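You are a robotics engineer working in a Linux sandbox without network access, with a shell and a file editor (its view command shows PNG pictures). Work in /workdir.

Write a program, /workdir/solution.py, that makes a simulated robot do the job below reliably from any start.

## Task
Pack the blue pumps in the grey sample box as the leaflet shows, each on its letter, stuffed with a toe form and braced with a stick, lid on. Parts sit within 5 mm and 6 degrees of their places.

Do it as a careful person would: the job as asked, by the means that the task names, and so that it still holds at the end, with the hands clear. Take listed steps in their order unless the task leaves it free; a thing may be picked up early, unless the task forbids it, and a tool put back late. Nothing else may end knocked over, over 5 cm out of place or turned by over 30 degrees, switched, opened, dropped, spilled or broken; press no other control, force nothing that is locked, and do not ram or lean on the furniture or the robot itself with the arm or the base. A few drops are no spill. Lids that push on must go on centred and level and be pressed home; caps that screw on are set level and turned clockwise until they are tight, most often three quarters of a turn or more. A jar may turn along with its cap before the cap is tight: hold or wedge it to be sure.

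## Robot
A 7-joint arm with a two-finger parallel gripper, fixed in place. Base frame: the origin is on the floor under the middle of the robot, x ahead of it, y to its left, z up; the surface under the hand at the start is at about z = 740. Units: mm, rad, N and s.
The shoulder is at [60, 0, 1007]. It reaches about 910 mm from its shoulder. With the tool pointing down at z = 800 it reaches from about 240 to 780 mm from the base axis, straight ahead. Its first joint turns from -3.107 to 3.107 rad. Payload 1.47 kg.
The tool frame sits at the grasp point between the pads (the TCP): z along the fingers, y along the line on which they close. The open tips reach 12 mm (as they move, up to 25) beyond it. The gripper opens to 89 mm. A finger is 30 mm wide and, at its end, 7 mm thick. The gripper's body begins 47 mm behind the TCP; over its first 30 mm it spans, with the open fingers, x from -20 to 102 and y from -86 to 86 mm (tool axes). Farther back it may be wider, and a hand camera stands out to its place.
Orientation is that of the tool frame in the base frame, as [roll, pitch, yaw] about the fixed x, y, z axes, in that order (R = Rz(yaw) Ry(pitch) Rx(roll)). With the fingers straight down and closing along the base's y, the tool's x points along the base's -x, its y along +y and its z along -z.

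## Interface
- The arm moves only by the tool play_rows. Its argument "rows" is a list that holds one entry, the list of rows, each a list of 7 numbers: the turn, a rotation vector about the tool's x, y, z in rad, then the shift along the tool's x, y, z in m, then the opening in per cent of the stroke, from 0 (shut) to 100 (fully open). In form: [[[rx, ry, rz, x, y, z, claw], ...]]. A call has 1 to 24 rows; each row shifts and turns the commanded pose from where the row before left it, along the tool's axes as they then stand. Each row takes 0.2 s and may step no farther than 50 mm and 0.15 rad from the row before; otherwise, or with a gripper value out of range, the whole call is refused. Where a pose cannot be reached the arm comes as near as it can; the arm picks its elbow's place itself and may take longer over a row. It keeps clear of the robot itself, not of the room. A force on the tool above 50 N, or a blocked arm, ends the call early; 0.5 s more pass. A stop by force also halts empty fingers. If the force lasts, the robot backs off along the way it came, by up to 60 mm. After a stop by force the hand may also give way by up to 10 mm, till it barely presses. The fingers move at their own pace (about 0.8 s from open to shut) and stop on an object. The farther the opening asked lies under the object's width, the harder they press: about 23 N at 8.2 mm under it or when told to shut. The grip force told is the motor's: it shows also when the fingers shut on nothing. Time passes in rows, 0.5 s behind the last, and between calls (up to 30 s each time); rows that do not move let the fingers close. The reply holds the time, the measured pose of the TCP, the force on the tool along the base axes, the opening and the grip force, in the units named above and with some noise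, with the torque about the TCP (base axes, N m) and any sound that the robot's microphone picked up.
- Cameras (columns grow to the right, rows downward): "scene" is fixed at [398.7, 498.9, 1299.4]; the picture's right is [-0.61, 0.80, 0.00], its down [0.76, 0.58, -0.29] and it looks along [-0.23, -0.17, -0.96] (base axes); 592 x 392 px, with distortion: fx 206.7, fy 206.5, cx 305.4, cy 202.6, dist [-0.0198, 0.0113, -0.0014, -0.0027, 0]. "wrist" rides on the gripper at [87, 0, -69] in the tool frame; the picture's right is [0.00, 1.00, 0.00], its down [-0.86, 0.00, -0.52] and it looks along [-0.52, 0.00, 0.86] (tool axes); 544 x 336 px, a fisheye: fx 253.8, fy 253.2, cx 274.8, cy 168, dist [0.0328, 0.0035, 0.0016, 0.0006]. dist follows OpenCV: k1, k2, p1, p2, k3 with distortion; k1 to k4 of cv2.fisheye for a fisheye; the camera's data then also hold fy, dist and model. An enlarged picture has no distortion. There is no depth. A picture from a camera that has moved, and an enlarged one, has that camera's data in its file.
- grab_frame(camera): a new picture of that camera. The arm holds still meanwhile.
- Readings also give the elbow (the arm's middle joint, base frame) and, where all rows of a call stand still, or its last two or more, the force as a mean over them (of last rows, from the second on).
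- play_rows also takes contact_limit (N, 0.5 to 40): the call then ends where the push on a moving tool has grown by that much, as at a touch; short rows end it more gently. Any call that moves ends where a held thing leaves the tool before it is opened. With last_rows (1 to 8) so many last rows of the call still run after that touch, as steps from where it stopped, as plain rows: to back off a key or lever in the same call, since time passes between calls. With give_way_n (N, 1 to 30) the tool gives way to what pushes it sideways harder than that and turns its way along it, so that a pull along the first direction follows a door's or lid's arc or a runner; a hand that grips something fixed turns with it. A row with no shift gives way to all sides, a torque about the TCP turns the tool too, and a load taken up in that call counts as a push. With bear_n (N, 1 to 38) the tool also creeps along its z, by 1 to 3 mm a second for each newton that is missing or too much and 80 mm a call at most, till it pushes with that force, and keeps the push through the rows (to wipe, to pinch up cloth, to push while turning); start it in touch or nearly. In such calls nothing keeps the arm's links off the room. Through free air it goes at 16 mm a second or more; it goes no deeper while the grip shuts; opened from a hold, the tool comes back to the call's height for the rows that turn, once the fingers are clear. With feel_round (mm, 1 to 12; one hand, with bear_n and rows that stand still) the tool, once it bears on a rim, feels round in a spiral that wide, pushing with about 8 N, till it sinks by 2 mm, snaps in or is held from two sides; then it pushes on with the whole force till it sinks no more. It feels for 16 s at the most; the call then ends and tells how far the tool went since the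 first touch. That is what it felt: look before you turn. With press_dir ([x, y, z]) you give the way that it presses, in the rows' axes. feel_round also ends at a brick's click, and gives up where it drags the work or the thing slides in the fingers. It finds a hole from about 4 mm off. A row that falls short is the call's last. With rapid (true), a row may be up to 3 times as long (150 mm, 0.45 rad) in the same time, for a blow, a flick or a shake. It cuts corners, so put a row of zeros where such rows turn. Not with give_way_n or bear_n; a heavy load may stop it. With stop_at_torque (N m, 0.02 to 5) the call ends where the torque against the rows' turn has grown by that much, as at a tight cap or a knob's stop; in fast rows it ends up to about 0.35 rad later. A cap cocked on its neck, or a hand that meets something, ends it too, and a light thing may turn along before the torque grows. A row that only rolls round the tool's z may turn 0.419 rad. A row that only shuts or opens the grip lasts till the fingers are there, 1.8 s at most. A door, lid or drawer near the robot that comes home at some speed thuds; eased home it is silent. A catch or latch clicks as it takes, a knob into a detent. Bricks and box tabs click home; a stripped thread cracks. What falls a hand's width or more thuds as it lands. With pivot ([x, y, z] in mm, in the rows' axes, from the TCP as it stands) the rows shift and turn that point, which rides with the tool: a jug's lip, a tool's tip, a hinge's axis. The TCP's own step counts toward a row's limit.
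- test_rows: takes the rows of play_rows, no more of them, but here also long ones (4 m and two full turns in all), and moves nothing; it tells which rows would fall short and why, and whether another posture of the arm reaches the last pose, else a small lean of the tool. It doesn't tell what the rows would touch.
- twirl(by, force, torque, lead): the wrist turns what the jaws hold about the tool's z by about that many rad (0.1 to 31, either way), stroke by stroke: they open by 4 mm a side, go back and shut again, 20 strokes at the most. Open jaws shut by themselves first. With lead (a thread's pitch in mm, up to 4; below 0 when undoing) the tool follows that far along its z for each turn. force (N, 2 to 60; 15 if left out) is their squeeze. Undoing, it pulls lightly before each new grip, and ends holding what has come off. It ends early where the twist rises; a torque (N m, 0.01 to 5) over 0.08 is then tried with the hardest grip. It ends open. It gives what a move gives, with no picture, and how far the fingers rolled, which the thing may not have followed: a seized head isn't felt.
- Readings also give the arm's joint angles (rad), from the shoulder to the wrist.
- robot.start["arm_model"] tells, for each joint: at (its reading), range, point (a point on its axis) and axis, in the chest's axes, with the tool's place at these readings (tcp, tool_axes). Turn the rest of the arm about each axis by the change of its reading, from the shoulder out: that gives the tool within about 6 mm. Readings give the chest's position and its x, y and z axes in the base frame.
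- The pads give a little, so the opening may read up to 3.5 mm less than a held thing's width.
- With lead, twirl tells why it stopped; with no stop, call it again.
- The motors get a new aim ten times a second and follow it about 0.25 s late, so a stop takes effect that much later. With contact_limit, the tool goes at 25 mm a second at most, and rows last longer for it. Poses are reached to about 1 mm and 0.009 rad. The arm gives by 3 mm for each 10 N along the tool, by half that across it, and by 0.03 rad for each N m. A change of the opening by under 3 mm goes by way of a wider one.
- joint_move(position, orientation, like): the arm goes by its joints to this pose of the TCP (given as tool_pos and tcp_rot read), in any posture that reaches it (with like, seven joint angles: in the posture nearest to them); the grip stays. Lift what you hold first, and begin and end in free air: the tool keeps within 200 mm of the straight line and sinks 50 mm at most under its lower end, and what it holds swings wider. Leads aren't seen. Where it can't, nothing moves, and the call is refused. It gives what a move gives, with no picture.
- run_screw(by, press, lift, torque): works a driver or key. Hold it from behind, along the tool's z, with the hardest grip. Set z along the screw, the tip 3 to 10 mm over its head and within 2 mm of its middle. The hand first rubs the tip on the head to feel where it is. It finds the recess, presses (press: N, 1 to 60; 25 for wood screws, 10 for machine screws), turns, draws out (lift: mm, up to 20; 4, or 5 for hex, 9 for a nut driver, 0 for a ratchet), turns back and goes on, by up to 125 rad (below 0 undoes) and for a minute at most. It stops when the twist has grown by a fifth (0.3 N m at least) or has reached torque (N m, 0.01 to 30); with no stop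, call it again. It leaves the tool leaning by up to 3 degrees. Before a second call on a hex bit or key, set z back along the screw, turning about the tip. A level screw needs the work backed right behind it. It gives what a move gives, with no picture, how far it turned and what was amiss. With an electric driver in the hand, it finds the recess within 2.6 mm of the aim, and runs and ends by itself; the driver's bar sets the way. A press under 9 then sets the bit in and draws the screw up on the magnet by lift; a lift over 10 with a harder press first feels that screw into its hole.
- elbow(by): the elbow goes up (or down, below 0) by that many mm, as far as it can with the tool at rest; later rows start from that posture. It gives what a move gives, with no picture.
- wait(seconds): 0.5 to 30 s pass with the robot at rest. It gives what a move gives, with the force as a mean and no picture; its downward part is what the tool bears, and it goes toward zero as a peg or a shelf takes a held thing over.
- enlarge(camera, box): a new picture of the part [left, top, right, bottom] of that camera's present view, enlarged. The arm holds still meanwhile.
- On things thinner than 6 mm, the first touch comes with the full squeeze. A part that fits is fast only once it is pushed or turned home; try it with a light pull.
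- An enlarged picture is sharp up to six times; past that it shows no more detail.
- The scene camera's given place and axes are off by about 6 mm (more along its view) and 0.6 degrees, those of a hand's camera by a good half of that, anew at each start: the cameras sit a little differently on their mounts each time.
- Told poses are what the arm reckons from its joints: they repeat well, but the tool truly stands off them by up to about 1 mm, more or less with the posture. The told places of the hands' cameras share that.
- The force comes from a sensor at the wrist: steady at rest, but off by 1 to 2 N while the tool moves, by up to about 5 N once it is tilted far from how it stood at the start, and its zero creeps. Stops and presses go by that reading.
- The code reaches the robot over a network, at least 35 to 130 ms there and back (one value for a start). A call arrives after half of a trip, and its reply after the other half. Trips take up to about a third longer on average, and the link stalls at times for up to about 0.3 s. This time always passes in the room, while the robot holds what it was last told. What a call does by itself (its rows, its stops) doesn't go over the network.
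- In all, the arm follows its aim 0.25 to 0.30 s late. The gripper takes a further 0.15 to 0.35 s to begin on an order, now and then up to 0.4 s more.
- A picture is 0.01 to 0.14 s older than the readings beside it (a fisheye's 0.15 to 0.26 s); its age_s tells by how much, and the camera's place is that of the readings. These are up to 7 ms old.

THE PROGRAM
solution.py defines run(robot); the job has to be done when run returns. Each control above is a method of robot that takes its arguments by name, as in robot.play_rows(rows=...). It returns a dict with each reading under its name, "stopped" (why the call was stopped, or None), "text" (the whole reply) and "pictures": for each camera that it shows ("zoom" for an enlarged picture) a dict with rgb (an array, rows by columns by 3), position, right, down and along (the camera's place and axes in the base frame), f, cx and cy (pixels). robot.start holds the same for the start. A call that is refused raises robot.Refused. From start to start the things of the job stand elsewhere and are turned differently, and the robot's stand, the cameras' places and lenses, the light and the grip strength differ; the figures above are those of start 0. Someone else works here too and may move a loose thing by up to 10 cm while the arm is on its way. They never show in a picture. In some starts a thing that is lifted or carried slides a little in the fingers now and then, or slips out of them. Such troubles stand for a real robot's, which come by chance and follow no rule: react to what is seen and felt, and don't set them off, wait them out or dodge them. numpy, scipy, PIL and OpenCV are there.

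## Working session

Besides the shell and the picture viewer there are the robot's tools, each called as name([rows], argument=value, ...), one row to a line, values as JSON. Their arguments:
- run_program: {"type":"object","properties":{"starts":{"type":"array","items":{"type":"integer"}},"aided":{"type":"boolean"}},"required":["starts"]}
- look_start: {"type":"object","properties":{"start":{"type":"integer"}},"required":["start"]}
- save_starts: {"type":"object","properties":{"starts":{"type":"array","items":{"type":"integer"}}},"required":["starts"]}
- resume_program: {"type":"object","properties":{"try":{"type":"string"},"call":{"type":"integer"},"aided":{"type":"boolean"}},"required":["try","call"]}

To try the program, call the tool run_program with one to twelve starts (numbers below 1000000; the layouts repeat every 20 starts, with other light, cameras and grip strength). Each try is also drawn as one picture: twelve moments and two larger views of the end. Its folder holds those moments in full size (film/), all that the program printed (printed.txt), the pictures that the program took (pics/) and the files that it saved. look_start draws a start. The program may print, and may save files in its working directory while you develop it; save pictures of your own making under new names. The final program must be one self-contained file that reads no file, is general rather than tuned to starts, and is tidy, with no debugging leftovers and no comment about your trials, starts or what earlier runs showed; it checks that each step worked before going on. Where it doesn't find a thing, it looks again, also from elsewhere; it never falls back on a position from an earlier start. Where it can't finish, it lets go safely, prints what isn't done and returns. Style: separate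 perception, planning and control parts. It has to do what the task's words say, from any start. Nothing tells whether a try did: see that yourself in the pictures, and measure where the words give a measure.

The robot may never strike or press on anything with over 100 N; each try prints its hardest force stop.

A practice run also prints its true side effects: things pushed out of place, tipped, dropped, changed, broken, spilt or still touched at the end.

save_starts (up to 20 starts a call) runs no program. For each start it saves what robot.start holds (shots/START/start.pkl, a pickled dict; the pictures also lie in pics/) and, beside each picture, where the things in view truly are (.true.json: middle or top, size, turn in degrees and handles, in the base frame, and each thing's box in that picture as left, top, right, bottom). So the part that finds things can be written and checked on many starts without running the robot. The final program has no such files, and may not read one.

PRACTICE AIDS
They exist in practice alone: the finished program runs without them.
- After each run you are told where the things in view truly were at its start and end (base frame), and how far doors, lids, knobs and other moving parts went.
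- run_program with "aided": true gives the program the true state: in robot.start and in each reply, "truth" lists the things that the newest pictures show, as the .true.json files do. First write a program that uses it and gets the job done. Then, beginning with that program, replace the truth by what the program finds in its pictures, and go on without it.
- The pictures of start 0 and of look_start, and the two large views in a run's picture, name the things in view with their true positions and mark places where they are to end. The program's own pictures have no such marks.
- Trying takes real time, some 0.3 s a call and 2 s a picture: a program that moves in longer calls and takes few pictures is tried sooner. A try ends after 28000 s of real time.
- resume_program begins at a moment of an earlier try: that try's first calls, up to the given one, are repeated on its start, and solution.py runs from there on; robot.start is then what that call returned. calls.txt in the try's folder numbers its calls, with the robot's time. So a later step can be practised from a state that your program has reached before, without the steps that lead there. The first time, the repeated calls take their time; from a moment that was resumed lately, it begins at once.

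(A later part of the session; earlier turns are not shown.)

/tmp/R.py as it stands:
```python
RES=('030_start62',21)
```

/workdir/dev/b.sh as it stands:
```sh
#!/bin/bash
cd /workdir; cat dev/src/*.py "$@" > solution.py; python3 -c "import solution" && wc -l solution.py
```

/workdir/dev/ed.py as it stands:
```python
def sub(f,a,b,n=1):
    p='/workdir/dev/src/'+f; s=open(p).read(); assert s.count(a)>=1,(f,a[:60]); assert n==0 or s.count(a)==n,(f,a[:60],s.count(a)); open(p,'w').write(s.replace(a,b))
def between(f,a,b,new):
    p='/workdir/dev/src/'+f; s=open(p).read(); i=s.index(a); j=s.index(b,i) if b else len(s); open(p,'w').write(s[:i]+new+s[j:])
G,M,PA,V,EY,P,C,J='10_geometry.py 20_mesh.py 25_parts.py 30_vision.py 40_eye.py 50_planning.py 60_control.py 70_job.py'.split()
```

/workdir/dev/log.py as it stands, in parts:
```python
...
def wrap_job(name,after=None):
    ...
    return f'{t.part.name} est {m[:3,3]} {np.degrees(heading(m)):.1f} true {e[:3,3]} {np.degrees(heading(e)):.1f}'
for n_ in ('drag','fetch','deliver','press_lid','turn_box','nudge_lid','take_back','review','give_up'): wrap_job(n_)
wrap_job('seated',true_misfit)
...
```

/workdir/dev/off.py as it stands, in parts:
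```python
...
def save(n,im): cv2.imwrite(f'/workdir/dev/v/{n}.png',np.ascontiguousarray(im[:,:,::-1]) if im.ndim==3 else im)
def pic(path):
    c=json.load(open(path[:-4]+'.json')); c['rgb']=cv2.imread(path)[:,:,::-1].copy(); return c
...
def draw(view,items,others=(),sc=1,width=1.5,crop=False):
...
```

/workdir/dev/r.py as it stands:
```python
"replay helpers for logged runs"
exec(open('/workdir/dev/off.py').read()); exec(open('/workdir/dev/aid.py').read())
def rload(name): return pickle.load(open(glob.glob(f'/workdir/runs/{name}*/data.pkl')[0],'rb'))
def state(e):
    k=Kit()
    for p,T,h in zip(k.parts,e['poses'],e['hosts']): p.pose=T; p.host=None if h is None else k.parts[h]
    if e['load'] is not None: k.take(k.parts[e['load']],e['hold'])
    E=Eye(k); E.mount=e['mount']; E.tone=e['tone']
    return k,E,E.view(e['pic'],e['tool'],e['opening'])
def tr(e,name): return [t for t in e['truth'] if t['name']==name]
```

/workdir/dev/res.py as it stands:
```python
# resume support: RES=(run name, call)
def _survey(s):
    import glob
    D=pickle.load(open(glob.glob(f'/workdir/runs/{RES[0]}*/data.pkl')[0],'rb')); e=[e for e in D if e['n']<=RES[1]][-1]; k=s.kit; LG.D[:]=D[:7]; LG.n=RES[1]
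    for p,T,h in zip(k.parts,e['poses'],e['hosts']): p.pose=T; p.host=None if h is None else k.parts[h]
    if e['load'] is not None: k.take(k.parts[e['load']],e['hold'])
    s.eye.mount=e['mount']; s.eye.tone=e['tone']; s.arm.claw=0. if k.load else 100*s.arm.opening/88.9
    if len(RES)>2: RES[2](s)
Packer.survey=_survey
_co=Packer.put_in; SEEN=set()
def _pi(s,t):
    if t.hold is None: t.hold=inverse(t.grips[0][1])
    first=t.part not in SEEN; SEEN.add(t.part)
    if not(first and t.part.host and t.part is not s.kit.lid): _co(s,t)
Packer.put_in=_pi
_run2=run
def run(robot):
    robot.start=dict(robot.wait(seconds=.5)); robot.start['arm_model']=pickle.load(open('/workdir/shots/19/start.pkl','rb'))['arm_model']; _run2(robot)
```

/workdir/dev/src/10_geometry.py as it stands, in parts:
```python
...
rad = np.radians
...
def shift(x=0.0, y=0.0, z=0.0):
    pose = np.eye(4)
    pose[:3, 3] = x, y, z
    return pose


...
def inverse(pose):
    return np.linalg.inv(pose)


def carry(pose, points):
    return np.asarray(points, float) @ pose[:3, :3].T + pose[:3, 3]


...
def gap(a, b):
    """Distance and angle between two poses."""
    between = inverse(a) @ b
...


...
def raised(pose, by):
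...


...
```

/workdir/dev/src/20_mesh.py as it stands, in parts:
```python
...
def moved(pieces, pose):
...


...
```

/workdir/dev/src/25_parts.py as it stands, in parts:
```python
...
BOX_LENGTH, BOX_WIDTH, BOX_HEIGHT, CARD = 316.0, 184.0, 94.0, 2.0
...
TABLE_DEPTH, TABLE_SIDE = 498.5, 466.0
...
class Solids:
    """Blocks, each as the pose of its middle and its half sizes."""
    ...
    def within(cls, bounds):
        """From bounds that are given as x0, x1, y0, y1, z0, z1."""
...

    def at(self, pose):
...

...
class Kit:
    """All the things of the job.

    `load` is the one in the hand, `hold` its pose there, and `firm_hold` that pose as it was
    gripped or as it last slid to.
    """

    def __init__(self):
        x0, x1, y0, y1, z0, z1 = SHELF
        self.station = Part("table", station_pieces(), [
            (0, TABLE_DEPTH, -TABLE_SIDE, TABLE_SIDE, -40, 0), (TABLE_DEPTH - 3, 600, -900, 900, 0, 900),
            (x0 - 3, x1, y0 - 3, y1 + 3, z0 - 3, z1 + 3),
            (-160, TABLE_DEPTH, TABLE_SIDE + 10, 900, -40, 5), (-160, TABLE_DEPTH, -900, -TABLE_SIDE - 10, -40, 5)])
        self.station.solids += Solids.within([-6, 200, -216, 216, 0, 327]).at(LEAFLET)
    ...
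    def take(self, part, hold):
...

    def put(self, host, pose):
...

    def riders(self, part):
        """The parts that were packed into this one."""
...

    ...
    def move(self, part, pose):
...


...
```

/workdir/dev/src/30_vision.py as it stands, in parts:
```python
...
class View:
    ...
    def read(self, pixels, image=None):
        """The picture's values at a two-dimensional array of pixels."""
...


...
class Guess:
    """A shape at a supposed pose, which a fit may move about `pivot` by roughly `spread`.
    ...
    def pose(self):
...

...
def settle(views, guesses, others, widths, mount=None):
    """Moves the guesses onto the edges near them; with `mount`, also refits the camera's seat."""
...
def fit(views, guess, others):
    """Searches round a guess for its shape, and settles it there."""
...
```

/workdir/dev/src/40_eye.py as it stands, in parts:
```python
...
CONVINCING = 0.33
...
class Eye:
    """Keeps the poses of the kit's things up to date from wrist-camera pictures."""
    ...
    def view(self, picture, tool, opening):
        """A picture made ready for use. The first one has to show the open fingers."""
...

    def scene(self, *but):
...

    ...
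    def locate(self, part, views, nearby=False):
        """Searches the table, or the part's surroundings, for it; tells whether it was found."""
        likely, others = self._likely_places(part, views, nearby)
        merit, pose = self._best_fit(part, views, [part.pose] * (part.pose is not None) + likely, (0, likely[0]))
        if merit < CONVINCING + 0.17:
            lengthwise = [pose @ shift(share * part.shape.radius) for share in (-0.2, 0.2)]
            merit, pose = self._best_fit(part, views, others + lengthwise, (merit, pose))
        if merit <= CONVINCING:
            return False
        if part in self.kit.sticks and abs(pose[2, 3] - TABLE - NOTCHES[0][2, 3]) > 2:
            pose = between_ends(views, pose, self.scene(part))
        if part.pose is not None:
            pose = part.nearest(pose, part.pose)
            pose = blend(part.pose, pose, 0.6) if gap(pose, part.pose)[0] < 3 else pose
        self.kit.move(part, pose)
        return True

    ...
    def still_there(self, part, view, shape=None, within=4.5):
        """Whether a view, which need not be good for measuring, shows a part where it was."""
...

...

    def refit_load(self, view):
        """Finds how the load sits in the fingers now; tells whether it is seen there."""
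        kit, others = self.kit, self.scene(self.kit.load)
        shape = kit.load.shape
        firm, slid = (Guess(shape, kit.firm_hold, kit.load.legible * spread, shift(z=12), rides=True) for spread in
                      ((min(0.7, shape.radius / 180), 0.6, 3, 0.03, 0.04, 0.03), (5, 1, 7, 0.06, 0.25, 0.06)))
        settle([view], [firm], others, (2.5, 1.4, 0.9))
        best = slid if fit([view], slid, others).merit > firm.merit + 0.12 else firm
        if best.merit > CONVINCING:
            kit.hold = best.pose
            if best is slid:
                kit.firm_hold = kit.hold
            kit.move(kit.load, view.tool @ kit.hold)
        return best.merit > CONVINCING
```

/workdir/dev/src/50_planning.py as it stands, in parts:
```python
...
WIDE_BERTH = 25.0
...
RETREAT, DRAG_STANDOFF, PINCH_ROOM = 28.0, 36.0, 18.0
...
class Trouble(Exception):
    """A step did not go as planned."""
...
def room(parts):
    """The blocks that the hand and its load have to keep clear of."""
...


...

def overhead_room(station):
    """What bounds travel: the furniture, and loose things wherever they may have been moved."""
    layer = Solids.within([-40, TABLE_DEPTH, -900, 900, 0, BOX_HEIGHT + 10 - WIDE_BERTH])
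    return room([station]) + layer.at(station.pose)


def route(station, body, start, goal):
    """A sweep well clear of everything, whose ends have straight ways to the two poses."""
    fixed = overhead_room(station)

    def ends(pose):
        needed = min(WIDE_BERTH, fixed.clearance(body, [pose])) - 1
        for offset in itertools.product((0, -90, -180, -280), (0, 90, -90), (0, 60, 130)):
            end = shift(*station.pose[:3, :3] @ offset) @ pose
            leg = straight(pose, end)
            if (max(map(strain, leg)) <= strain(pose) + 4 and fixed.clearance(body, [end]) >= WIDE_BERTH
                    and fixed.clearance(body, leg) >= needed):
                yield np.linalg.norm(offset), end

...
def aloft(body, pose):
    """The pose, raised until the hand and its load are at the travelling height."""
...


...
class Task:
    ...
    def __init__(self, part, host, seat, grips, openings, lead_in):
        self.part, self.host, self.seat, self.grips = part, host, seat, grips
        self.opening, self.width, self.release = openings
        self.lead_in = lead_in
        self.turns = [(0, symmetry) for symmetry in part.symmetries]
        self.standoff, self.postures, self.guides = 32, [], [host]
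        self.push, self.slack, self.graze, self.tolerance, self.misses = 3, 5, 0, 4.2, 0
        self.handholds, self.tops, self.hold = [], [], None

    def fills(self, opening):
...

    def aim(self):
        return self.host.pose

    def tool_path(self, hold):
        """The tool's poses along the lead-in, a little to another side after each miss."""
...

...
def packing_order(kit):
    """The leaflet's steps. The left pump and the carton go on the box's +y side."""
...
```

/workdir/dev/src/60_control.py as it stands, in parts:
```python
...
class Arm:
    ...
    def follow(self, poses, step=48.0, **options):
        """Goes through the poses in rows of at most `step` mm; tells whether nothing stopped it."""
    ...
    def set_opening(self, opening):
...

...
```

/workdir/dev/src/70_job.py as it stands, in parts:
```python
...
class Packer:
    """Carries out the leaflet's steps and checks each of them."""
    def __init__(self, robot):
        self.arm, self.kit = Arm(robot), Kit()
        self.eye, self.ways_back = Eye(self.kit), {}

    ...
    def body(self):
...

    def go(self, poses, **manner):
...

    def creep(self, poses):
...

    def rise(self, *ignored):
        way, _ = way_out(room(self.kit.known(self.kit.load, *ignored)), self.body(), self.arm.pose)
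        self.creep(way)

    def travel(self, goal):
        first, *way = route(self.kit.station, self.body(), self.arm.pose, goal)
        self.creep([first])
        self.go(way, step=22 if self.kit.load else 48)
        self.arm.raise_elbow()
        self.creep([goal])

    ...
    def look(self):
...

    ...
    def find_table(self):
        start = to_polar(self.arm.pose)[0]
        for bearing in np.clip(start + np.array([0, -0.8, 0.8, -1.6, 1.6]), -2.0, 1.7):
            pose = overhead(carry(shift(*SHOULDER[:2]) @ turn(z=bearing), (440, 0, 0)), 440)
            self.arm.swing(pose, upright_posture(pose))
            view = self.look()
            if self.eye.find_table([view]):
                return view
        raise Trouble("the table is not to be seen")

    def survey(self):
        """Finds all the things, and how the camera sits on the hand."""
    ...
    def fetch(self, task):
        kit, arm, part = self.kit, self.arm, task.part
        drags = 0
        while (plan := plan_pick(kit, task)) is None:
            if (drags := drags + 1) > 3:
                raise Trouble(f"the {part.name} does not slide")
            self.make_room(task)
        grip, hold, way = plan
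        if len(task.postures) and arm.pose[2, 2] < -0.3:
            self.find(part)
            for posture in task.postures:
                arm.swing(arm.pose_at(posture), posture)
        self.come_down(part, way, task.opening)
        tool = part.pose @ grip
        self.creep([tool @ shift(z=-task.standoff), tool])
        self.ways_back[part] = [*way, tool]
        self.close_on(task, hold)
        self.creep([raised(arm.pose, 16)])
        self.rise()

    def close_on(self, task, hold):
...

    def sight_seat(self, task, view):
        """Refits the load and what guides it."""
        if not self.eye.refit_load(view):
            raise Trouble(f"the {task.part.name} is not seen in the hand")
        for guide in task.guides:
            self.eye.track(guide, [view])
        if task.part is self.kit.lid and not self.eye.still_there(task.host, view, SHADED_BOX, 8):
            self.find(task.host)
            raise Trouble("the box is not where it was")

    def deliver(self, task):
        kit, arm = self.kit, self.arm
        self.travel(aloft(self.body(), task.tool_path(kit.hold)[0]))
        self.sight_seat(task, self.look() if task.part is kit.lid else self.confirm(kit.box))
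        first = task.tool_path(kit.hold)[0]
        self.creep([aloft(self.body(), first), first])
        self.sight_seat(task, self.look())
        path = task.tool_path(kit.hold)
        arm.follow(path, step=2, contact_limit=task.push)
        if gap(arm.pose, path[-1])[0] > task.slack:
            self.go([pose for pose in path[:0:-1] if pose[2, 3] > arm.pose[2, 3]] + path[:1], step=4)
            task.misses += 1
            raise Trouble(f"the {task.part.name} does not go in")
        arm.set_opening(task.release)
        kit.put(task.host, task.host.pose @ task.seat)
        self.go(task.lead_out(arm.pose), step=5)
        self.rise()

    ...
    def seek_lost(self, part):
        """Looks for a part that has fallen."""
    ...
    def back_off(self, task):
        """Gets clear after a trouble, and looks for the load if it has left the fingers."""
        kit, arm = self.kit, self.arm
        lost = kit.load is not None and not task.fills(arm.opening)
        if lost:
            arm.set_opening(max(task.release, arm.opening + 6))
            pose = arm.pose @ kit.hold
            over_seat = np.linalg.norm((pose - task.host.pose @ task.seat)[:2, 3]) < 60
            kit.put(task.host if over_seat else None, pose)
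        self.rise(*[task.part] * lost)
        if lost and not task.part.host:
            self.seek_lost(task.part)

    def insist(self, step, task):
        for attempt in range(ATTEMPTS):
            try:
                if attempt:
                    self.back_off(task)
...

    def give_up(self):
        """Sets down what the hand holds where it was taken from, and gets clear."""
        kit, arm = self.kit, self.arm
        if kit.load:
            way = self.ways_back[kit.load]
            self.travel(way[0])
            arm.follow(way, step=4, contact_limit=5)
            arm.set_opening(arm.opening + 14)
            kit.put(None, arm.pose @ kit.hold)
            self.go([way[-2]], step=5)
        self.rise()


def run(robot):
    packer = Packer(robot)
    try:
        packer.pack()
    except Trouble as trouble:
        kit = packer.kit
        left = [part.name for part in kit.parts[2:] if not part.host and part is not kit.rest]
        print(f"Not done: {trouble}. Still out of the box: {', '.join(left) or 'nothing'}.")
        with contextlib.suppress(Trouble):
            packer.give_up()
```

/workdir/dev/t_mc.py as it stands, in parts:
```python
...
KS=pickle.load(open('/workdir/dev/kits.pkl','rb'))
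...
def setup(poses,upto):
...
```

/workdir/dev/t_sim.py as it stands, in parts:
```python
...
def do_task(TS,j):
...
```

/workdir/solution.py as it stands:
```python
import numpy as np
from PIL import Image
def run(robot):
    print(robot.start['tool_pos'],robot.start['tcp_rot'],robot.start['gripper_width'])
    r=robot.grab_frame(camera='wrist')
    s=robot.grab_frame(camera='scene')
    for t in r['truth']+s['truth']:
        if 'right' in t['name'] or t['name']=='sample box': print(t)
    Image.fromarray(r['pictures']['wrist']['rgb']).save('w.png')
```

```bash
cd /workdir; cp -r dev/src dev/src_036; python3 - <<'E'
exec(open('dev/ed.py').read())
between(EY,"    def refit_load(self, view):",None,'''    def refit_load(self, view):
        """Finds how the load sits in the fingers now; tells whether it is seen there."""
        kit, load, others = self.kit, self.kit.load, self.scene(self.kit.load)

        def guess(hold, spread):
            return Guess(load.shape, hold, load.legible * spread, shift(z=12), rides=True)

        firm = guess(kit.first_hold, (min(0.7, load.shape.radius / 180), 0.6, 3, 0.03, 0.04, 0.03))
        settle([view], [firm], others, (2.5, 1.4, 0.9))
        sunk = [shift(z=depth) @ kit.first_hold for depth in np.arange(9, load.shape.high[2] / 3.7, 9)]
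        slid = max((fit([view], guess(hold, (5, 1, 7, 0.06, 0.25, 0.06)), others) for hold in [kit.hold, *sunk]),
                   key=lambda option: option.merit)
        best = slid if slid.merit > firm.merit + 0.12 else firm
        if best.merit > CONVINCING:
            kit.hold = best.pose
            kit.move(load, view.tool @ kit.hold)
        return best.merit > CONVINCING

''')
sub(PA,'''    `load` is the one in the hand, `hold` its pose there, and `firm_hold` that pose as it was
    gripped or as it last slid to.
''','''    `load` is the one in the hand, `hold` its pose there, and `first_hold` that pose as it was gripped.
''')
sub(PA,"firm_hold","first_hold",0)
# wary of jumps
sub(EY,'''        if merit <= CONVINCING:
            return False
        if part in self.kit.sticks and''','''        leap = nearby and part is not self.kit.box and gap(pose, part.pose)[0] > 20
        if merit <= CONVINCING + 0.12 * leap:
            return False
        if part in self.kit.sticks and''')
# head room
sub(P,'''def overhead_room(station):
    """What bounds travel: the furniture, and loose things wherever they may have been moved."""
    layer = Solids.within([-40, TABLE_DEPTH, -900, 900, 0, BOX_HEIGHT + 10 - WIDE_BERTH])
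    return room([station]) + layer.at(station.pose)


def route(station, body, start, goal):
    """A sweep well clear of everything, whose ends have straight ways to the two poses."""
    fixed = overhead_room(station)
''','''def route(station, body, start, goal, sag):
    """A sweep whose ends have straight ways to the two poses.

    It stays well clear of the furniture, and of loose things wherever they may have been moved,
    even if the load sags by `sag` in the fingers.
    """
    layer = Solids.within([-40, TABLE_DEPTH, -900, 900, 0, BOX_HEIGHT + 10 + sag - WIDE_BERTH])
    fixed = room([station]) + layer.at(station.pose)
''')
sub(P,"(0, 90, -90), (0, 60, 130)):","(0, 90, -90), (0, 26, 60, 130)):")
sub(J,"route(self.kit.station, self.body(), self.arm.pose, goal)","route(self.kit.station, self.body(), self.arm.pose, goal, 32 if self.kit.load else 0)")
sub(J,'''        kit, arm = self.kit, self.arm
        self.travel(aloft(self.body(), task.tool_path(kit.hold)[0]))
''','''        kit, arm = self.kit, self.arm
        self.eye.refit_load(self.look())
        self.travel(aloft(self.body(), task.tool_path(kit.hold)[0]))
''')
sub(J,'''        view = self.look()
        if not any(self.eye.still_there(thing, view) for thing in [part, *self.kit.riders(part)]):
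            raise Trouble(f"the {part.name} is not under the hand")
''','''        view, seen_twice = self.look(), part in self.doubted and gap(self.doubted[part], part.pose)[0] < 4
        if not seen_twice and not any(self.eye.still_there(thing, view) for thing in [part, *self.kit.riders(part)]):
            self.doubted[part] = part.pose
            raise Trouble(f"the {part.name} is not under the hand")
''')
sub(J,"self.eye, self.ways_back = Eye(self.kit), {}","self.eye, self.way_back, self.doubted = Eye(self.kit), [], {}")
sub(J,"self.ways_back[part] = [*way, tool]","self.way_back = [*way, tool]")
E
grep -n "ways_back\|overhead_room\|route(" dev/src/*.py dev/t_*.py; cat dev/t_sim.py
```

```text
dev/src/50_planning.py:108:def route(station, body, start, goal, sag):
dev/src/70_job.py:34:        first, *way = route(self.kit.station, self.body(), self.arm.pose, goal, 32 if self.kit.load else 0)
dev/src/70_job.py:367:            way = self.ways_back[kit.load]
dev/t_lid2.py:15:        for T in straight(k.lid.pose@g,up_,40)+route(k.station,body,up_,aloft(body,tp[0]))+tp if verbose else []:
dev/t_plan.py:23:                way,touch,op,sl=plan_drag(k,task); route(k.station,hand(4),here,way[0]); here=sl@way[0]
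dev/t_plan.py:26:            route(k.station,hand(task.opening),here,way[0])
dev/t_plan.py:28:            li=task.lead_in; m+=f'S{np.degrees(np.arctan2(g[1,2],g[0,2])):.0f}:'*(p is k.lid); T=task.host.pose@li[0]@inverse(h); here=raised(T,SAFE_HEIGHT-body.at(T).lowest()); r=route(k.station,body,w[2],here)
dev/t_sim.py:4:    way,tool,op,sl=plan_drag(K,task); route(K.station,hand(op),overhead(K.box.pose[:3,3],420),way[0]); task.part.pose=sl@task.part.pose
dev/t_sim.py:14:    g,h,way=pl; route(K.station,hand(task.opening),overhead(K.box.pose[:3,3],420) if p is not K.lid else way[0],way[0])
dev/t_sim.py:16:    route(K.station,body,w[2],aloft(body,task.tool_path(h)[0]))
def do_room(task):
    m='D'
    if task.part is K.lid and not helpful_slides(K,task): K.move(K.box,plan_box_turn(K,task)[1]@K.box.pose); m='B'
    way,tool,op,sl=plan_drag(K,task); route(K.station,hand(op),overhead(K.box.pose[:3,3],420),way[0]); task.part.pose=sl@task.part.pose
    return m+'T'*int(op==TOUCH_OPENING and task.part is not K.lid)
def do_stage(closing): return do_room(closing) if plan_pick(K,closing) is None else ''
def do_task(TS,j):
    task=TS[j]; p=task.part; m=''
    if j==7: m+=do_stage(TS[-1]).lower()
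    for _ in range(4):
        if (pl:=plan_pick(K,task)) is not None: break
        m+=do_room(task)
    else: raise Trouble(p.name+' does not slide')
    g,h,way=pl; route(K.station,hand(task.opening),overhead(K.box.pose[:3,3],420) if p is not K.lid else way[0],way[0])
    body=hand(task.width)+p.solids.at(h); w,mg=way_out(room(K.known(p)),body,raised(p.pose@g,16))
    route(K.station,body,w[2],aloft(body,task.tool_path(h)[0]))
    p.host=task.host; K.move(p,task.host.pose@task.seat); return m
```

```bash
cd /workdir; python3 - <<'E'
exec(open('dev/ed.py').read())
sub(J,"self.eye, self.way_back, self.doubted = Eye(self.kit), [], {}","self.eye, self.ways_back, self.doubted = Eye(self.kit), {}, {}")
sub(J,'''        self.way_back = [*way, tool]
        self.close_on(task, hold)
        self.creep([raised(arm.pose, 16)])
        self.rise()
''','''        self.ways_back[part] = [*way, tool]
        self.close_on(task, hold)
        self.creep([raised(arm.pose, 16)])
        self.ways_back[part] = [*self.rise()[::-1], tool]

    def put_back(self):
        """Sets down what the hand holds where it was taken from."""
        kit, arm, way = self.kit, self.arm, self.ways_back[self.kit.load]
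        self.travel(way[0])
        arm.follow(way, step=4, contact_limit=5)
        arm.set_opening(arm.opening + 14)
        kit.put(None, way[-1] @ kit.first_hold)
        self.go([arm.pose @ shift(z=-RETREAT)], step=5)
        self.rise()
''')
sub(J,'''        self.creep(way)

    def travel''','''        self.creep(way)
        return way

    def travel''')
sub(J,'''        if not self.eye.refit_load(view):
            raise''','''        if not self.eye.refit_load(view):
            task.doubts += 1
            raise''')
sub(J,'''        """Gets clear after a trouble, and looks for the load if it has left the fingers."""''','''        """Gets clear after a trouble; looks for a load that is lost, and puts back one that hangs askew."""''')
sub(J,'''            self.seek_lost(task.part)

    def insist''','''            self.seek_lost(task.part)
        if kit.load and task.doubts > 1:
            task.doubts = 0
            self.put_back()

    def insist''')
between(J,"    def give_up(self):","\n\ndef run(robot)",'''    def give_up(self):
        self.rise()
        if self.kit.load:
            self.put_back()
''')
sub(P,'''        self.push, self.slack, self.graze, self.tolerance, self.misses = 3, 5, 0, 4.2, 0
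        self.handholds, self.tops, self.hold = [], [], None
''','''        self.push, self.slack, self.graze, self.tolerance = 3, 5, 0, 4.2
        self.handholds, self.tops = [], []
        self.hold, self.misses, self.doubts = None, 0, 0
''')
E
sed -i 's/,way\[0\]); task.part.pose/,way[0],0); task.part.pose/; s/else way\[0\],way\[0\])/else way[0],way[0],0)/; s/aloft(body,task.tool_path(h)\[0\]))$/aloft(body,task.tool_path(h)[0]),32)/' dev/t_sim.py; cat dev/t_sim.py | grep route; cat dev/t_mc.py; head -20 dev/off.py; grep -n "firm_hold" dev/*.py
```

```text
    way,tool,op,sl=plan_drag(K,task); route(K.station,hand(op),overhead(K.box.pose[:3,3],420),way[0],0); task.part.pose=sl@task.part.pose
    g,h,way=pl; route(K.station,hand(task.opening),overhead(K.box.pose[:3,3],420) if p is not K.lid else way[0],way[0],0)
    route(K.station,body,w[2],aloft(body,task.tool_path(h)[0]),32)
"Monte-Carlo of 'someone moves a thing' on the planner: t_mc.py what count seed"
src=open('/workdir/dev/t_plan.py').read(); exec(src[:src.index('for s,k in kits()')])
import copy,collections
if not os.path.exists('/workdir/dev/kits.pkl'):
    pickle.dump([(s,[p.pose for p in k.parts]) for s,k in kits() if all(p.pose is not None for p in k.parts if p is not k.rest and p is not k.carton)],open('/workdir/dev/kits.pkl','wb'))
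KS=pickle.load(open('/workdir/dev/kits.pkl','rb'))
K=Kit()
def setup(poses,upto):
    for p,T in zip(K.parts,poses): p.pose=T; p.host=None
    if K.carton.pose is None: K.carton.pose=K.station.pose@shift(430,290)@turn(z=.3)
    TS=packing_order(K)
    for t in TS[:upto]: t.part.host=t.host; t.part.pose=t.host.pose@t.seat
    return TS
def valid(p):
    x,y,_=carry(inverse(K.station.pose)@p.pose,p.shape.corners).T
    if x.min()<0 or np.abs(y).max()>TABLE_SIDE: return False
    return room(K.known(p,K.station)).clearance(p.solids,[p.pose])>MARGIN and room([K.station]).clearance(p.solids,[raised(p.pose,7)])>MARGIN
MARGIN=5
def disturb(p,rng):
    old=p.pose
    for _ in range(60):
        a,d=rng.uniform(0,2*np.pi),rng.uniform(40,100); r=rng.uniform(-1,1)*min(.26,15/p.shape.radius)
        K.move(p,shift(d*np.cos(a),d*np.sin(a))@old@turn(z=r))
        if p in K.sticks: p.pose=at_height(p.pose,TABLE+3.5)
        if valid(p): return True
    K.move(p,old); return False
def xy(p): T=inverse(K.station.pose)@p.pose; return f'({T[0,3]:.0f},{T[1,3]:.0f},{np.degrees(heading(T)):.0f})'
exec(open('/workdir/dev/t_sim.py').read())
if __name__=='__main__':
    what,count,seed=sys.argv[1],int(sys.argv[2]),int(sys.argv[3]); rng=np.random.default_rng(seed); res=collections.Counter(); fails=[]; t0=time.time(); worst=0
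    idx={'divider':[0],'pump':[1,2],'form':[3,4],'stick':[5,6],'carton':[7],'sachet':[8],'lid':[7,9]}
    for n in range(count):
        s,poses=KS[n%len(KS)]
        i=int(rng.choice(idx[what])) if what in idx else int(rng.integers(10))
        TS=setup(poses,i); p=K.box if what=='box' else K.lid if what=='lid' else TS[i].part
        if i>7: do_stage(TS[-1])
        if not disturb(p,rng): continue
        start=[q.pose for q in K.parts]; where=xy(p); t1=time.time()
        try: r=''.join(do_task(TS,j) for j in (range(i,10) if what in('box','lid') else [i])); res['ok '+''.join(sorted(set(r)))]+=1
        except Trouble as e: res['FAIL']+=1; fails.append((s,i,start)); print(' ',s,i,what,where,e)
        worst=max(worst,time.time()-t1)
    print(what,dict(res),f'{time.time()-t0:.0f}s worst {worst:.0f}s'); pickle.dump(fails,open(f'/tmp/fails_{what}.pkl','wb'))
"offline helpers on top of src"
import sys,glob,json,pickle,os
for f in sorted(glob.glob('/workdir/dev/src/*.py')): exec(compile(open(f).read(),f,'exec'))
def save(n,im): cv2.imwrite(f'/workdir/dev/v/{n}.png',np.ascontiguousarray(im[:,:,::-1]) if im.ndim==3 else im)
def pic(path):
    c=json.load(open(path[:-4]+'.json')); c['rgb']=cv2.imread(path)[:,:,::-1].copy(); return c
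def calviews(n='005'):
    C=pickle.load(open(f'/workdir/dev/cal_{n}.pkl','rb')); V={}
    for k,c in C.items():
        d=dict(c); d.update(position=c['p'],right=c['R'][0],down=c['R'][1],along=c['R'][2],cx=c['cx']+.5,cy=c['cy']+.5); V[k]=View(d)
    return V
def draw(view,items,others=(),sc=1,width=1.5,crop=False):
    im=cv2.resize(view.rgb,None,fx=sc,fy=sc,interpolation=cv2.INTER_CUBIC); P=[]
    for i,(s,p) in enumerate(items):
        o=Outline(view,s,p,[x for j,x in enumerate(items) if j!=i]+list(others),4); off,w=o.match(width)
        for q,a,b,pl,k in zip(o.pixels,off,w,o.plain,o.scales):
            col=(0,255,0) if b>0 and abs(a)<max(1.2,k*.8) else ((255,160,0) if pl else (255,0,0))
            u,v=((q+.5)*sc).astype(int); im[v:v+1+(sc>1),u:u+1+(sc>1)]=col
        P.append(o.pixels)
    if crop:
dev/clean_035.py:400:    `load` is the one in the hand, `hold` its pose there, and `firm_hold` that pose as it was
dev/clean_035.py:431:        self.load = self.hold = self.firm_hold = None
dev/clean_035.py:434:        self.load, self.hold, self.firm_hold, part.host = part, hold, hold, None
dev/clean_035.py:1126:        firm, slid = (Guess(shape, kit.firm_hold, kit.load.legible * spread, shift(z=12), rides=True) for spread in
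dev/clean_035.py:1133:                kit.firm_hold = kit.hold
```

```bash
cd /workdir; export OMP_NUM_THREADS=1 OPENBLAS_NUM_THREADS=1; cat > dev/t_nom.py <<'E'
src=open('/workdir/dev/t_mc.py').read(); exec(src[:src.index("if __name__")])
_r=route; LOG=[]
def route(st,b,s,g,sag):
    w=_r(st,b,s,g,sag)
    if sag: LOG.append(f'{gap(s,w[0])[0]:.0f}/{gap(g,w[-1])[0]:.0f}')
    return w
for s,poses in KS:
    TS=setup(poses,0); LOG.clear()
    try: r=[do_task(TS,j) for j in range(10)]; print(s,''.join(r),*LOG)
    except Trouble as e: print(s,'FAIL',e,*LOG)
E
cat > dev/t_slid.py <<'E'
exec(open('/workdir/dev/r.py').read())
D=rload('036_start90'); e=dict(D[20]); k,E,v=state(e); p=k.pumps[1]; TS=packing_order(k); 
for g in TS[2].grips:
    if gap(p.pose@g[1],e['tool'])[1]<.3: hold=inverse(g[1])
k.take(p,hold); T=shift(420.6,96.1,921.3); T[:3,:3]=Rotation.from_euler('xyz',[3.141,0,-.787]).as_matrix()
v=E.view(pic('/workdir/runs/037_start90/pics/109_wrist.png'),T,4.8); k.move(p,T@hold)
t=time.time(); print(E.refit_load(v),time.time()-t,(k.hold@inverse(hold)).round(2),carry(p.pose,p.shape.middle))
save('a',draw(v,[(p.shape,p.pose)],sc=2))
E
(python3 dev/t_nom.py > /tmp/nom.txt 2>&1 &); python3 -c "
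import time
exec(open('dev/t_slid.py').read())"; sleep 100; cat /tmp/nom.txt
```

```text
True 0.1957857608795166 [[ 1.   0.  -0.   1. ]
 [-0.   1.   0.1  0.8]
 [ 0.  -0.1  1.  11.4]
 [ 0.   0.   0.   1. ]] [485.8  64.4 877.4]
```

View /workdir/dev/v/a.png

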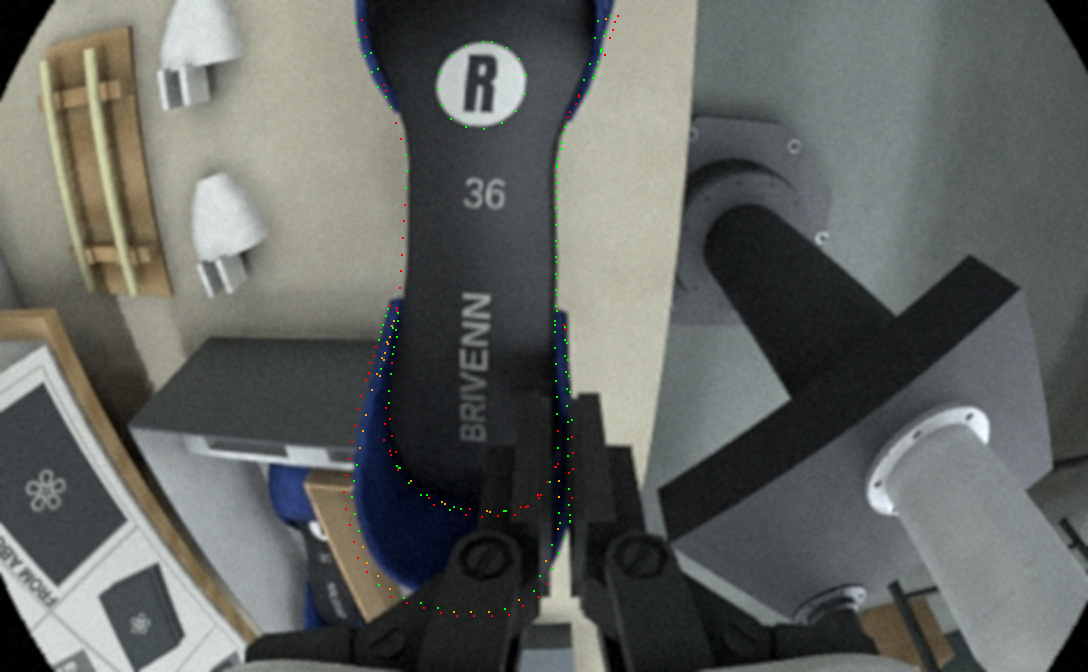

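```bash
sleep 60; cat /tmp/nom.txt; pgrep -f t_nom
```

```text
9114
```

```bash
cd /workdir; export OMP_NUM_THREADS=1 OPENBLAS_NUM_THREADS=1; python3 - <<'E'
exec(open('dev/ed.py').read())
sub(J,'''    def sight_seat(self, task, view):
        """Refits the load and what guides it."""
        if not self.eye.refit_load(view):
            task.doubts += 1
''','''    def sight_load(self, task, view):
        """Refits the load; tells whether it is seen."""
        seen = self.eye.refit_load(view)
        if task.needs_new_grip(self.kit.hold):
            raise Trouble(f"the {task.part.name} does not sit well in the fingers")
        return seen

    def sight_seat(self, task, view):
        """Refits the load and what guides it."""
        if not self.sight_load(task, view):
            task.misses += 1
''')
sub(J,"        self.eye.refit_load(self.look())\n","        self.sight_load(task, self.look())\n")
sub(J,'''        if kit.load and task.doubts > 1:
            task.doubts = 0
''','''        if kit.load and task.needs_new_grip(kit.hold):
            task.misses += 1
''')
sub(J,"puts back one that hangs askew","puts back one that sits badly")
sub(P,"self.hold, self.misses, self.doubts = None, 0, 0","self.hold, self.misses = None, 0")
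sub(P,'''    def aim(self):
        return self.host.pose
''','''    def needs_new_grip(self, hold):
        """Whether the part has slid in the fingers, or missed its seat so often that the grip is in doubt."""
        pads = shift(z=12)
        distance, angle = gap(pads, hold @ inverse(self.hold) @ pads)
        return self.misses == 3 or self.misses < 2 and (distance > 8 or angle > rad(12))

    def aim(self):
        return self.host.pose
''')
E
cat > dev/t_refit.py <<'E'
exec(open('/workdir/dev/r.py').read())
import collections
R=collections.defaultdict(list)
for f in sorted(glob.glob('/workdir/runs/'+sys.argv[1]+'/data.pkl')):
    D=pickle.load(open(f,'rb')); first=None; last=None
    for i,e in enumerate(D):
        if e['load'] is None: last=None; continue
        if last!=e['load']: first=e['hold']; last=e['load']
        k,E,v=state(e); k.first_hold=first; ok=E.refit_load(v); pads=shift(z=12); d,a=gap(pads,k.hold@inverse(first)@pads)
        R[k.load.name].append((d,np.degrees(a)))
        if d>6.5 or a>rad(9) or not ok: print(f.split('/')[-2],i,k.load.name,ok,round(d,1),round(np.degrees(a),1))
for n,v in R.items(): print(n,len(v),np.percentile(v,[50,90,100],axis=0).round(1).tolist())
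E
python3 dev/t_refit.py '03[3-6]*'; cat /tmp/nom.txt
```

```text
stick 36 [[0.9, 0.5], [2.6, 0.8], [4.3, 1.4]]
carton 16 [[1.2, 0.9], [1.8, 1.3], [2.1, 1.5]]
sachet 16 [[0.5, 0.9], [1.3, 1.3], [1.6, 3.5]]
lid 16 [[0.9, 0.4], [2.6, 2.1], [5.2, 4.1]]
divider 18 [[0.7, 0.4], [1.7, 1.6], [2.3, 6.1]]
left pump 16 [[2.1, 2.6], [2.7, 3.2], [2.9, 3.5]]
right pump 17 [[1.8, 2.8], [2.1, 3.5], [2.4, 3.6]]
toe form 34 [[0.8, 0.7], [1.5, 1.8], [1.8, 3.6]]
20 dD 26/26 26/26 26/26 26/26 26/26 94/26 94/26 141/26 26/26 26/108
21 dD 26/26 26/26 26/26 26/26 26/26 130/26 108/26 108/26 26/26 60/94
22 DdD 26/26 26/26 26/26 26/26 26/26 94/26 108/26 94/26 26/26 26/94
23 dD 26/26 26/26 26/26 26/26 26/26 94/26 94/26 158/26 26/26 60/94
24 bD 26/26 26/26 26/26 26/26 26/26 94/26 94/26 94/26 26/26 26/94
25 bD 26/26 26/26 26/26 26/26 26/26 94/26 94/26 94/26 26/26 26/94
26 dD 26/26 26/26 26/26 26/26 26/26 94/26 94/26 141/26 26/26 26/94
27 DdD 26/26 26/26 26/26 26/26 26/26 94/26 141/26 141/26 26/26 26/94
28 dD 26/26 26/26 26/26 26/26 26/26 94/26 108/26 130/26 26/26 26/94
29 dD 26/26 26/26 26/26 26/26 26/26 94/26 141/26 94/26 26/26 26/108
31 DdD 26/26 26/26 26/26 26/26 26/26 94/26 158/26 130/26 26/26 26/94
36 d 26/26 26/26 26/26 26/26 26/26 94/26 94/26 182/26 26/26 26/94
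10 dD 26/26 26/26 26/26 26/26 26/26 26/26 94/26 94/26 26/26 26/94
12 dD 26/26 26/26 26/26 26/26 26/26 94/26 108/26 130/26 26/26 26/94
13 dD 26/26 26/26 26/26 26/26 26/26 26/26 26/94 141/26 26/26 26/94
14 dD 26/26 26/26 26/26 26/26 26/26 94/26 94/26 108/26 26/26 26/108
17 dD 26/26 26/26 26/26 26/26 26/26 60/26 108/26 141/60 26/26 26/108
18 dD 26/26 26/26 26/26 26/26 26/26 26/94 94/26 130/26 26/26 26/94
19 dD 26/26 26/26 26/26 26/26 26/26 60/26 94/26 141/26 26/26 94/26
```

```bash
cd /workdir
echo "RES=('036_start90',76)" > /tmp/R.py; cat > /tmp/X.py <<'E'
def pack(s):
    s.survey(); T=packing_order(s.kit)
    for t in T[2:4]: s.insist(s.put_in,t)
Packer.pack=pack
wrap_job('put_back')
E
dev/b.sh dev/log.py dev/res.py /tmp/R.py /tmp/X.py
```

```text
2209 solution.py
```

resume_program(try="036_start90", call=76, aided=true)

```text
start 90: the program ran to its end; ended at 290 s after 70 calls; force stops 0; side effects: none; picture: runs/038_start90/film.png
truly, at the start (base frame, mm): sample box middle [361.0, 354.0, 787.0], turned -46.0 degrees; sample box lid middle [152.0, 554.0, 756.0], turned 49.0 degrees; box divider middle [268.0, 236.0, 775.0], turned -44.0 degrees; left blue pump middle [553.0, 109.0, 781.0], turned -135.0 degrees; pulp toe form middle [561.0, 221.0, 755.0], turned -127.0 degrees; shoe stick middle [640.0, 240.0, 759.0], turned -140.0 degrees; right blue pump middle [481.0, 52.0, 781.0], turned -134.0 degrees; pulp toe form middle [632.0, 145.0, 755.0], turned -135.0 degrees; shoe stick middle [673.0, 267.0, 759.0], turned -140.0 degrees; drying sachet middle [747.0, 150.0, 748.0], turned -30.0 degrees; heel tip carton middle [299.0, 707.0, 752.0], turned -166.0 degrees; leaflet middle [510.0, 510.0, 963.0], turned -45.0 degrees
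truly, at the end (base frame, mm): sample box middle [362.0, 354.0, 787.0], turned -46.0 degrees; sample box lid middle [152.0, 554.0, 756.0], turned 49.0 degrees; box divider middle [346.0, 372.0, 777.0], turned 134.0 degrees; left blue pump middle [376.0, 399.0, 783.0], turned -136.0 degrees; pulp toe form middle [416.0, 360.0, 763.0], turned -135.0 degrees; shoe stick middle [640.0, 240.0, 759.0], turned -140.0 degrees; right blue pump middle [309.0, 336.0, 783.0], turned 44.0 degrees; pulp toe form middle [632.0, 145.0, 755.0], turned -135.0 degrees; shoe stick middle [673.0, 267.0, 759.0], turned -140.0 degrees; drying sachet middle [747.0, 150.0, 748.0], turned -30.0 degrees; heel tip carton middle [299.0, 707.0, 752.0], turned -166.0 degrees; leaflet middle [510.0, 510.0, 963.0], turned -45.0 degrees; stick rest middle [656.0, 253.0, 750.0], turned -50.0 degrees
```

```bash
cd /workdir; cut -c1-170 runs/038_start90/log.txt
```

```text
[158|76] FETCH right pump
[163|80]   #7 locat right pump OK m0.67 n215 c0.60 (-0.5,-0.6,-0.5,0.1|t0/0) 
[163|80] PRINT Once more: the right pump is not where it was.
[165|81] FETCH right pump
[167|84]   #8 locat right pump OK m0.70 n216 c0.61 (-0.5,-0.7,-0.5,0.1|t0/0) 
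[170|86]   #9 still right pump OK m0.74 n206 c0.60 (-0.5,-0.7,-0.5,0.1|t0/0) fit(-0.4,-0.7,-0.5,0.1|t0/0)
[174|88]   shut 6.1
[180|90]   SLIDE right pump [-3.1 -0.9  8.7] at [  89. -297.  127.] tilt 6
[180|90] DELIVER right pump
[180|91]   #10 refit right pump OK m0.73 n187 c0.59 (-4.2,-2.7,-0.8,-0.1|t7/6) dh [-8.6  3.2 26.2] [-3.3 -5.9 -2.3]
[180|91] PRINT Once more: the right pump does not sit well in the fingers.
[183|92] PUT_BACK 
[199|97]   SLIDE right pump [  4.1  -1.  -11.7] at [  89. -301.   41.] tilt 0
[199|97]   STOP row 11: the force on the tool changed by as muc F [-0.3 -0.2  0.3] w 4.8
[204|100] FETCH right pump
[207|104]   #11 locat right pump OK m0.70 n213 c0.61 (-0.1,-0.0,-0.5,-1.2|t0/0) 
[210|106]   #12 still right pump OK m0.72 n193 c0.58 (-0.1,-0.0,-0.5,-1.2|t0/0) fit(-0.5,-1.0,-0.5,-0.7|t0/0)
[214|108]   shut 6.1
[220|110] DELIVER right pump
[220|111]   #13 refit right pump OK m0.73 n166 c0.61 (-0.1,-2.6,0.4,0.0|t3/3) dh [-0.   3.4  0.6] [-3.1  0.5 -1.2]
[229|113]   SLIDE right pump [-1.1  0.1  6.2] at [155.  18. 171.] tilt 5
[231|115]   #14 locat box OK m0.55 n150 c0.76 (-0.6,-0.2,0.0,-0.1|t0/0) 
[231|115]   #14 refit right pump OK m0.63 n176 c0.54 (-3.0,-0.9,-0.3,-0.4|t4/5) dh [-3.6 -0.1  6.3] [ 0.5 -3.8  0.4]
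[231|115]   #14 track box OK m0.55 n155 c0.76 (-0.3,-0.0,0.0,-0.2|t0/0) 
[237|117]   #15 refit right pump OK m0.50 n174 c0.53 (0.1,-0.8,0.1,-1.1|t0/1) dh [-0.1 -0.4 -0.5] [ 0.3 -0.1  0.1]
[237|117]   #15 track box OK m0.48 n49 c0.73 (0.3,0.6,0.0,-0.3|t0/0) 
[246|122]   #16 track right pump OK m0.50 n228 c0.53 (-0.5,-0.1,-0.6,0.3|t0/0) 
[246|122] SEATED right pump est [ 0.4  0.7 -0.1] 0.6 true [0.9 0.1 0.5] 0.0
[246|122] FETCH toe form
[250|126]   #17 locat toe form OK m0.69 n134 c0.88 (-1.5,0.1,0.5,-0.3|t0/0) 
[254|128]   #18 still toe form OK m0.58 n144 c0.73 (-1.5,0.1,0.5,-0.3|t0/0) fit(-1.0,-0.1,0.5,-0.2|t0/0)
[258|130]   shut 17.9
[264|132] DELIVER toe form
[264|133]   #19 refit toe form FAIL m0.33 n89 c0.75 (-1.7,-0.2,0.6,-0.3|t0/0) dh [0. 0. 0.] [0. 0. 0.]
[272|137]   #20 locat box OK m0.49 n168 c0.50 (0.2,0.3,0.0,-0.1|t0/0) 
[272|137]   #20 refit toe form OK m0.45 n95 c0.72 (-3.5,1.3,1.6,0.0|t9/8) dh [ 0.2  0.3 -0.8] [-0.5  0.5  0. ]
[272|137]   #20 track left pump OK m0.49 n211 c0.68 (-0.4,0.7,-0.5,0.5|t0/0) 
[277|138]   SLIDE toe form [-0.1 -0.3  3. ] at [249.   1.  39.] tilt 12
[277|139]   #21 refit toe form OK m0.43 n94 c0.56 (-5.6,1.4,1.8,0.9|t11/12) dh [2.4 0.1 2.5] [ 0.1  3.9 -0.1]
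[277|139]   #21 track left pump OK m0.49 n162 c0.64 (-0.6,0.7,-0.5,0.5|t0/0) 
[285|142]   SLIDE toe form [ 1.2 -0.2  2.2] at [249. -40.  23.] tilt 0
[290|145]   #22 track toe form OK m0.61 n102 c0.66 (-1.1,0.5,-0.1,-0.3|t1/0) 
[290|145] SEATED toe form est [2.3 0.3 0.3] 0.2 true [ 2.8  1.  -0.5] 1.0
[290|145] END cpu 6
```

```bash
cd /workdir; python3 - <<'E'
exec(open('dev/ed.py').read())
sub(J,"        if not self.sight_load(task, view):\n","        if not self.sight_load(task, view) and task.misses < 4:\n")
E
sed -i "s/'take_back','review','give_up')/'take_back','review','give_up','put_back')/" dev/log.py; cat dev/s.sh; dev/b.sh dev/log.py
```

```text
#!/bin/bash
# summary of a batch: dev/s.sh 023
for d in /workdir/runs/$1_*; do echo "== $(basename $d)"; grep -E "PRINT|FAIL|CRASH|Error|NUDGE|TURN_BOX|TAKE_BACK|GIVE" $d/log.txt | sed -E 's/Once more: //; s/PRINT //; s/: the force on the tool.*/ force/; s/; the comm.*//; s/  +/ /g' | cut -c1-${2:-100} | head -${3:-12}; done
2185 solution.py
```

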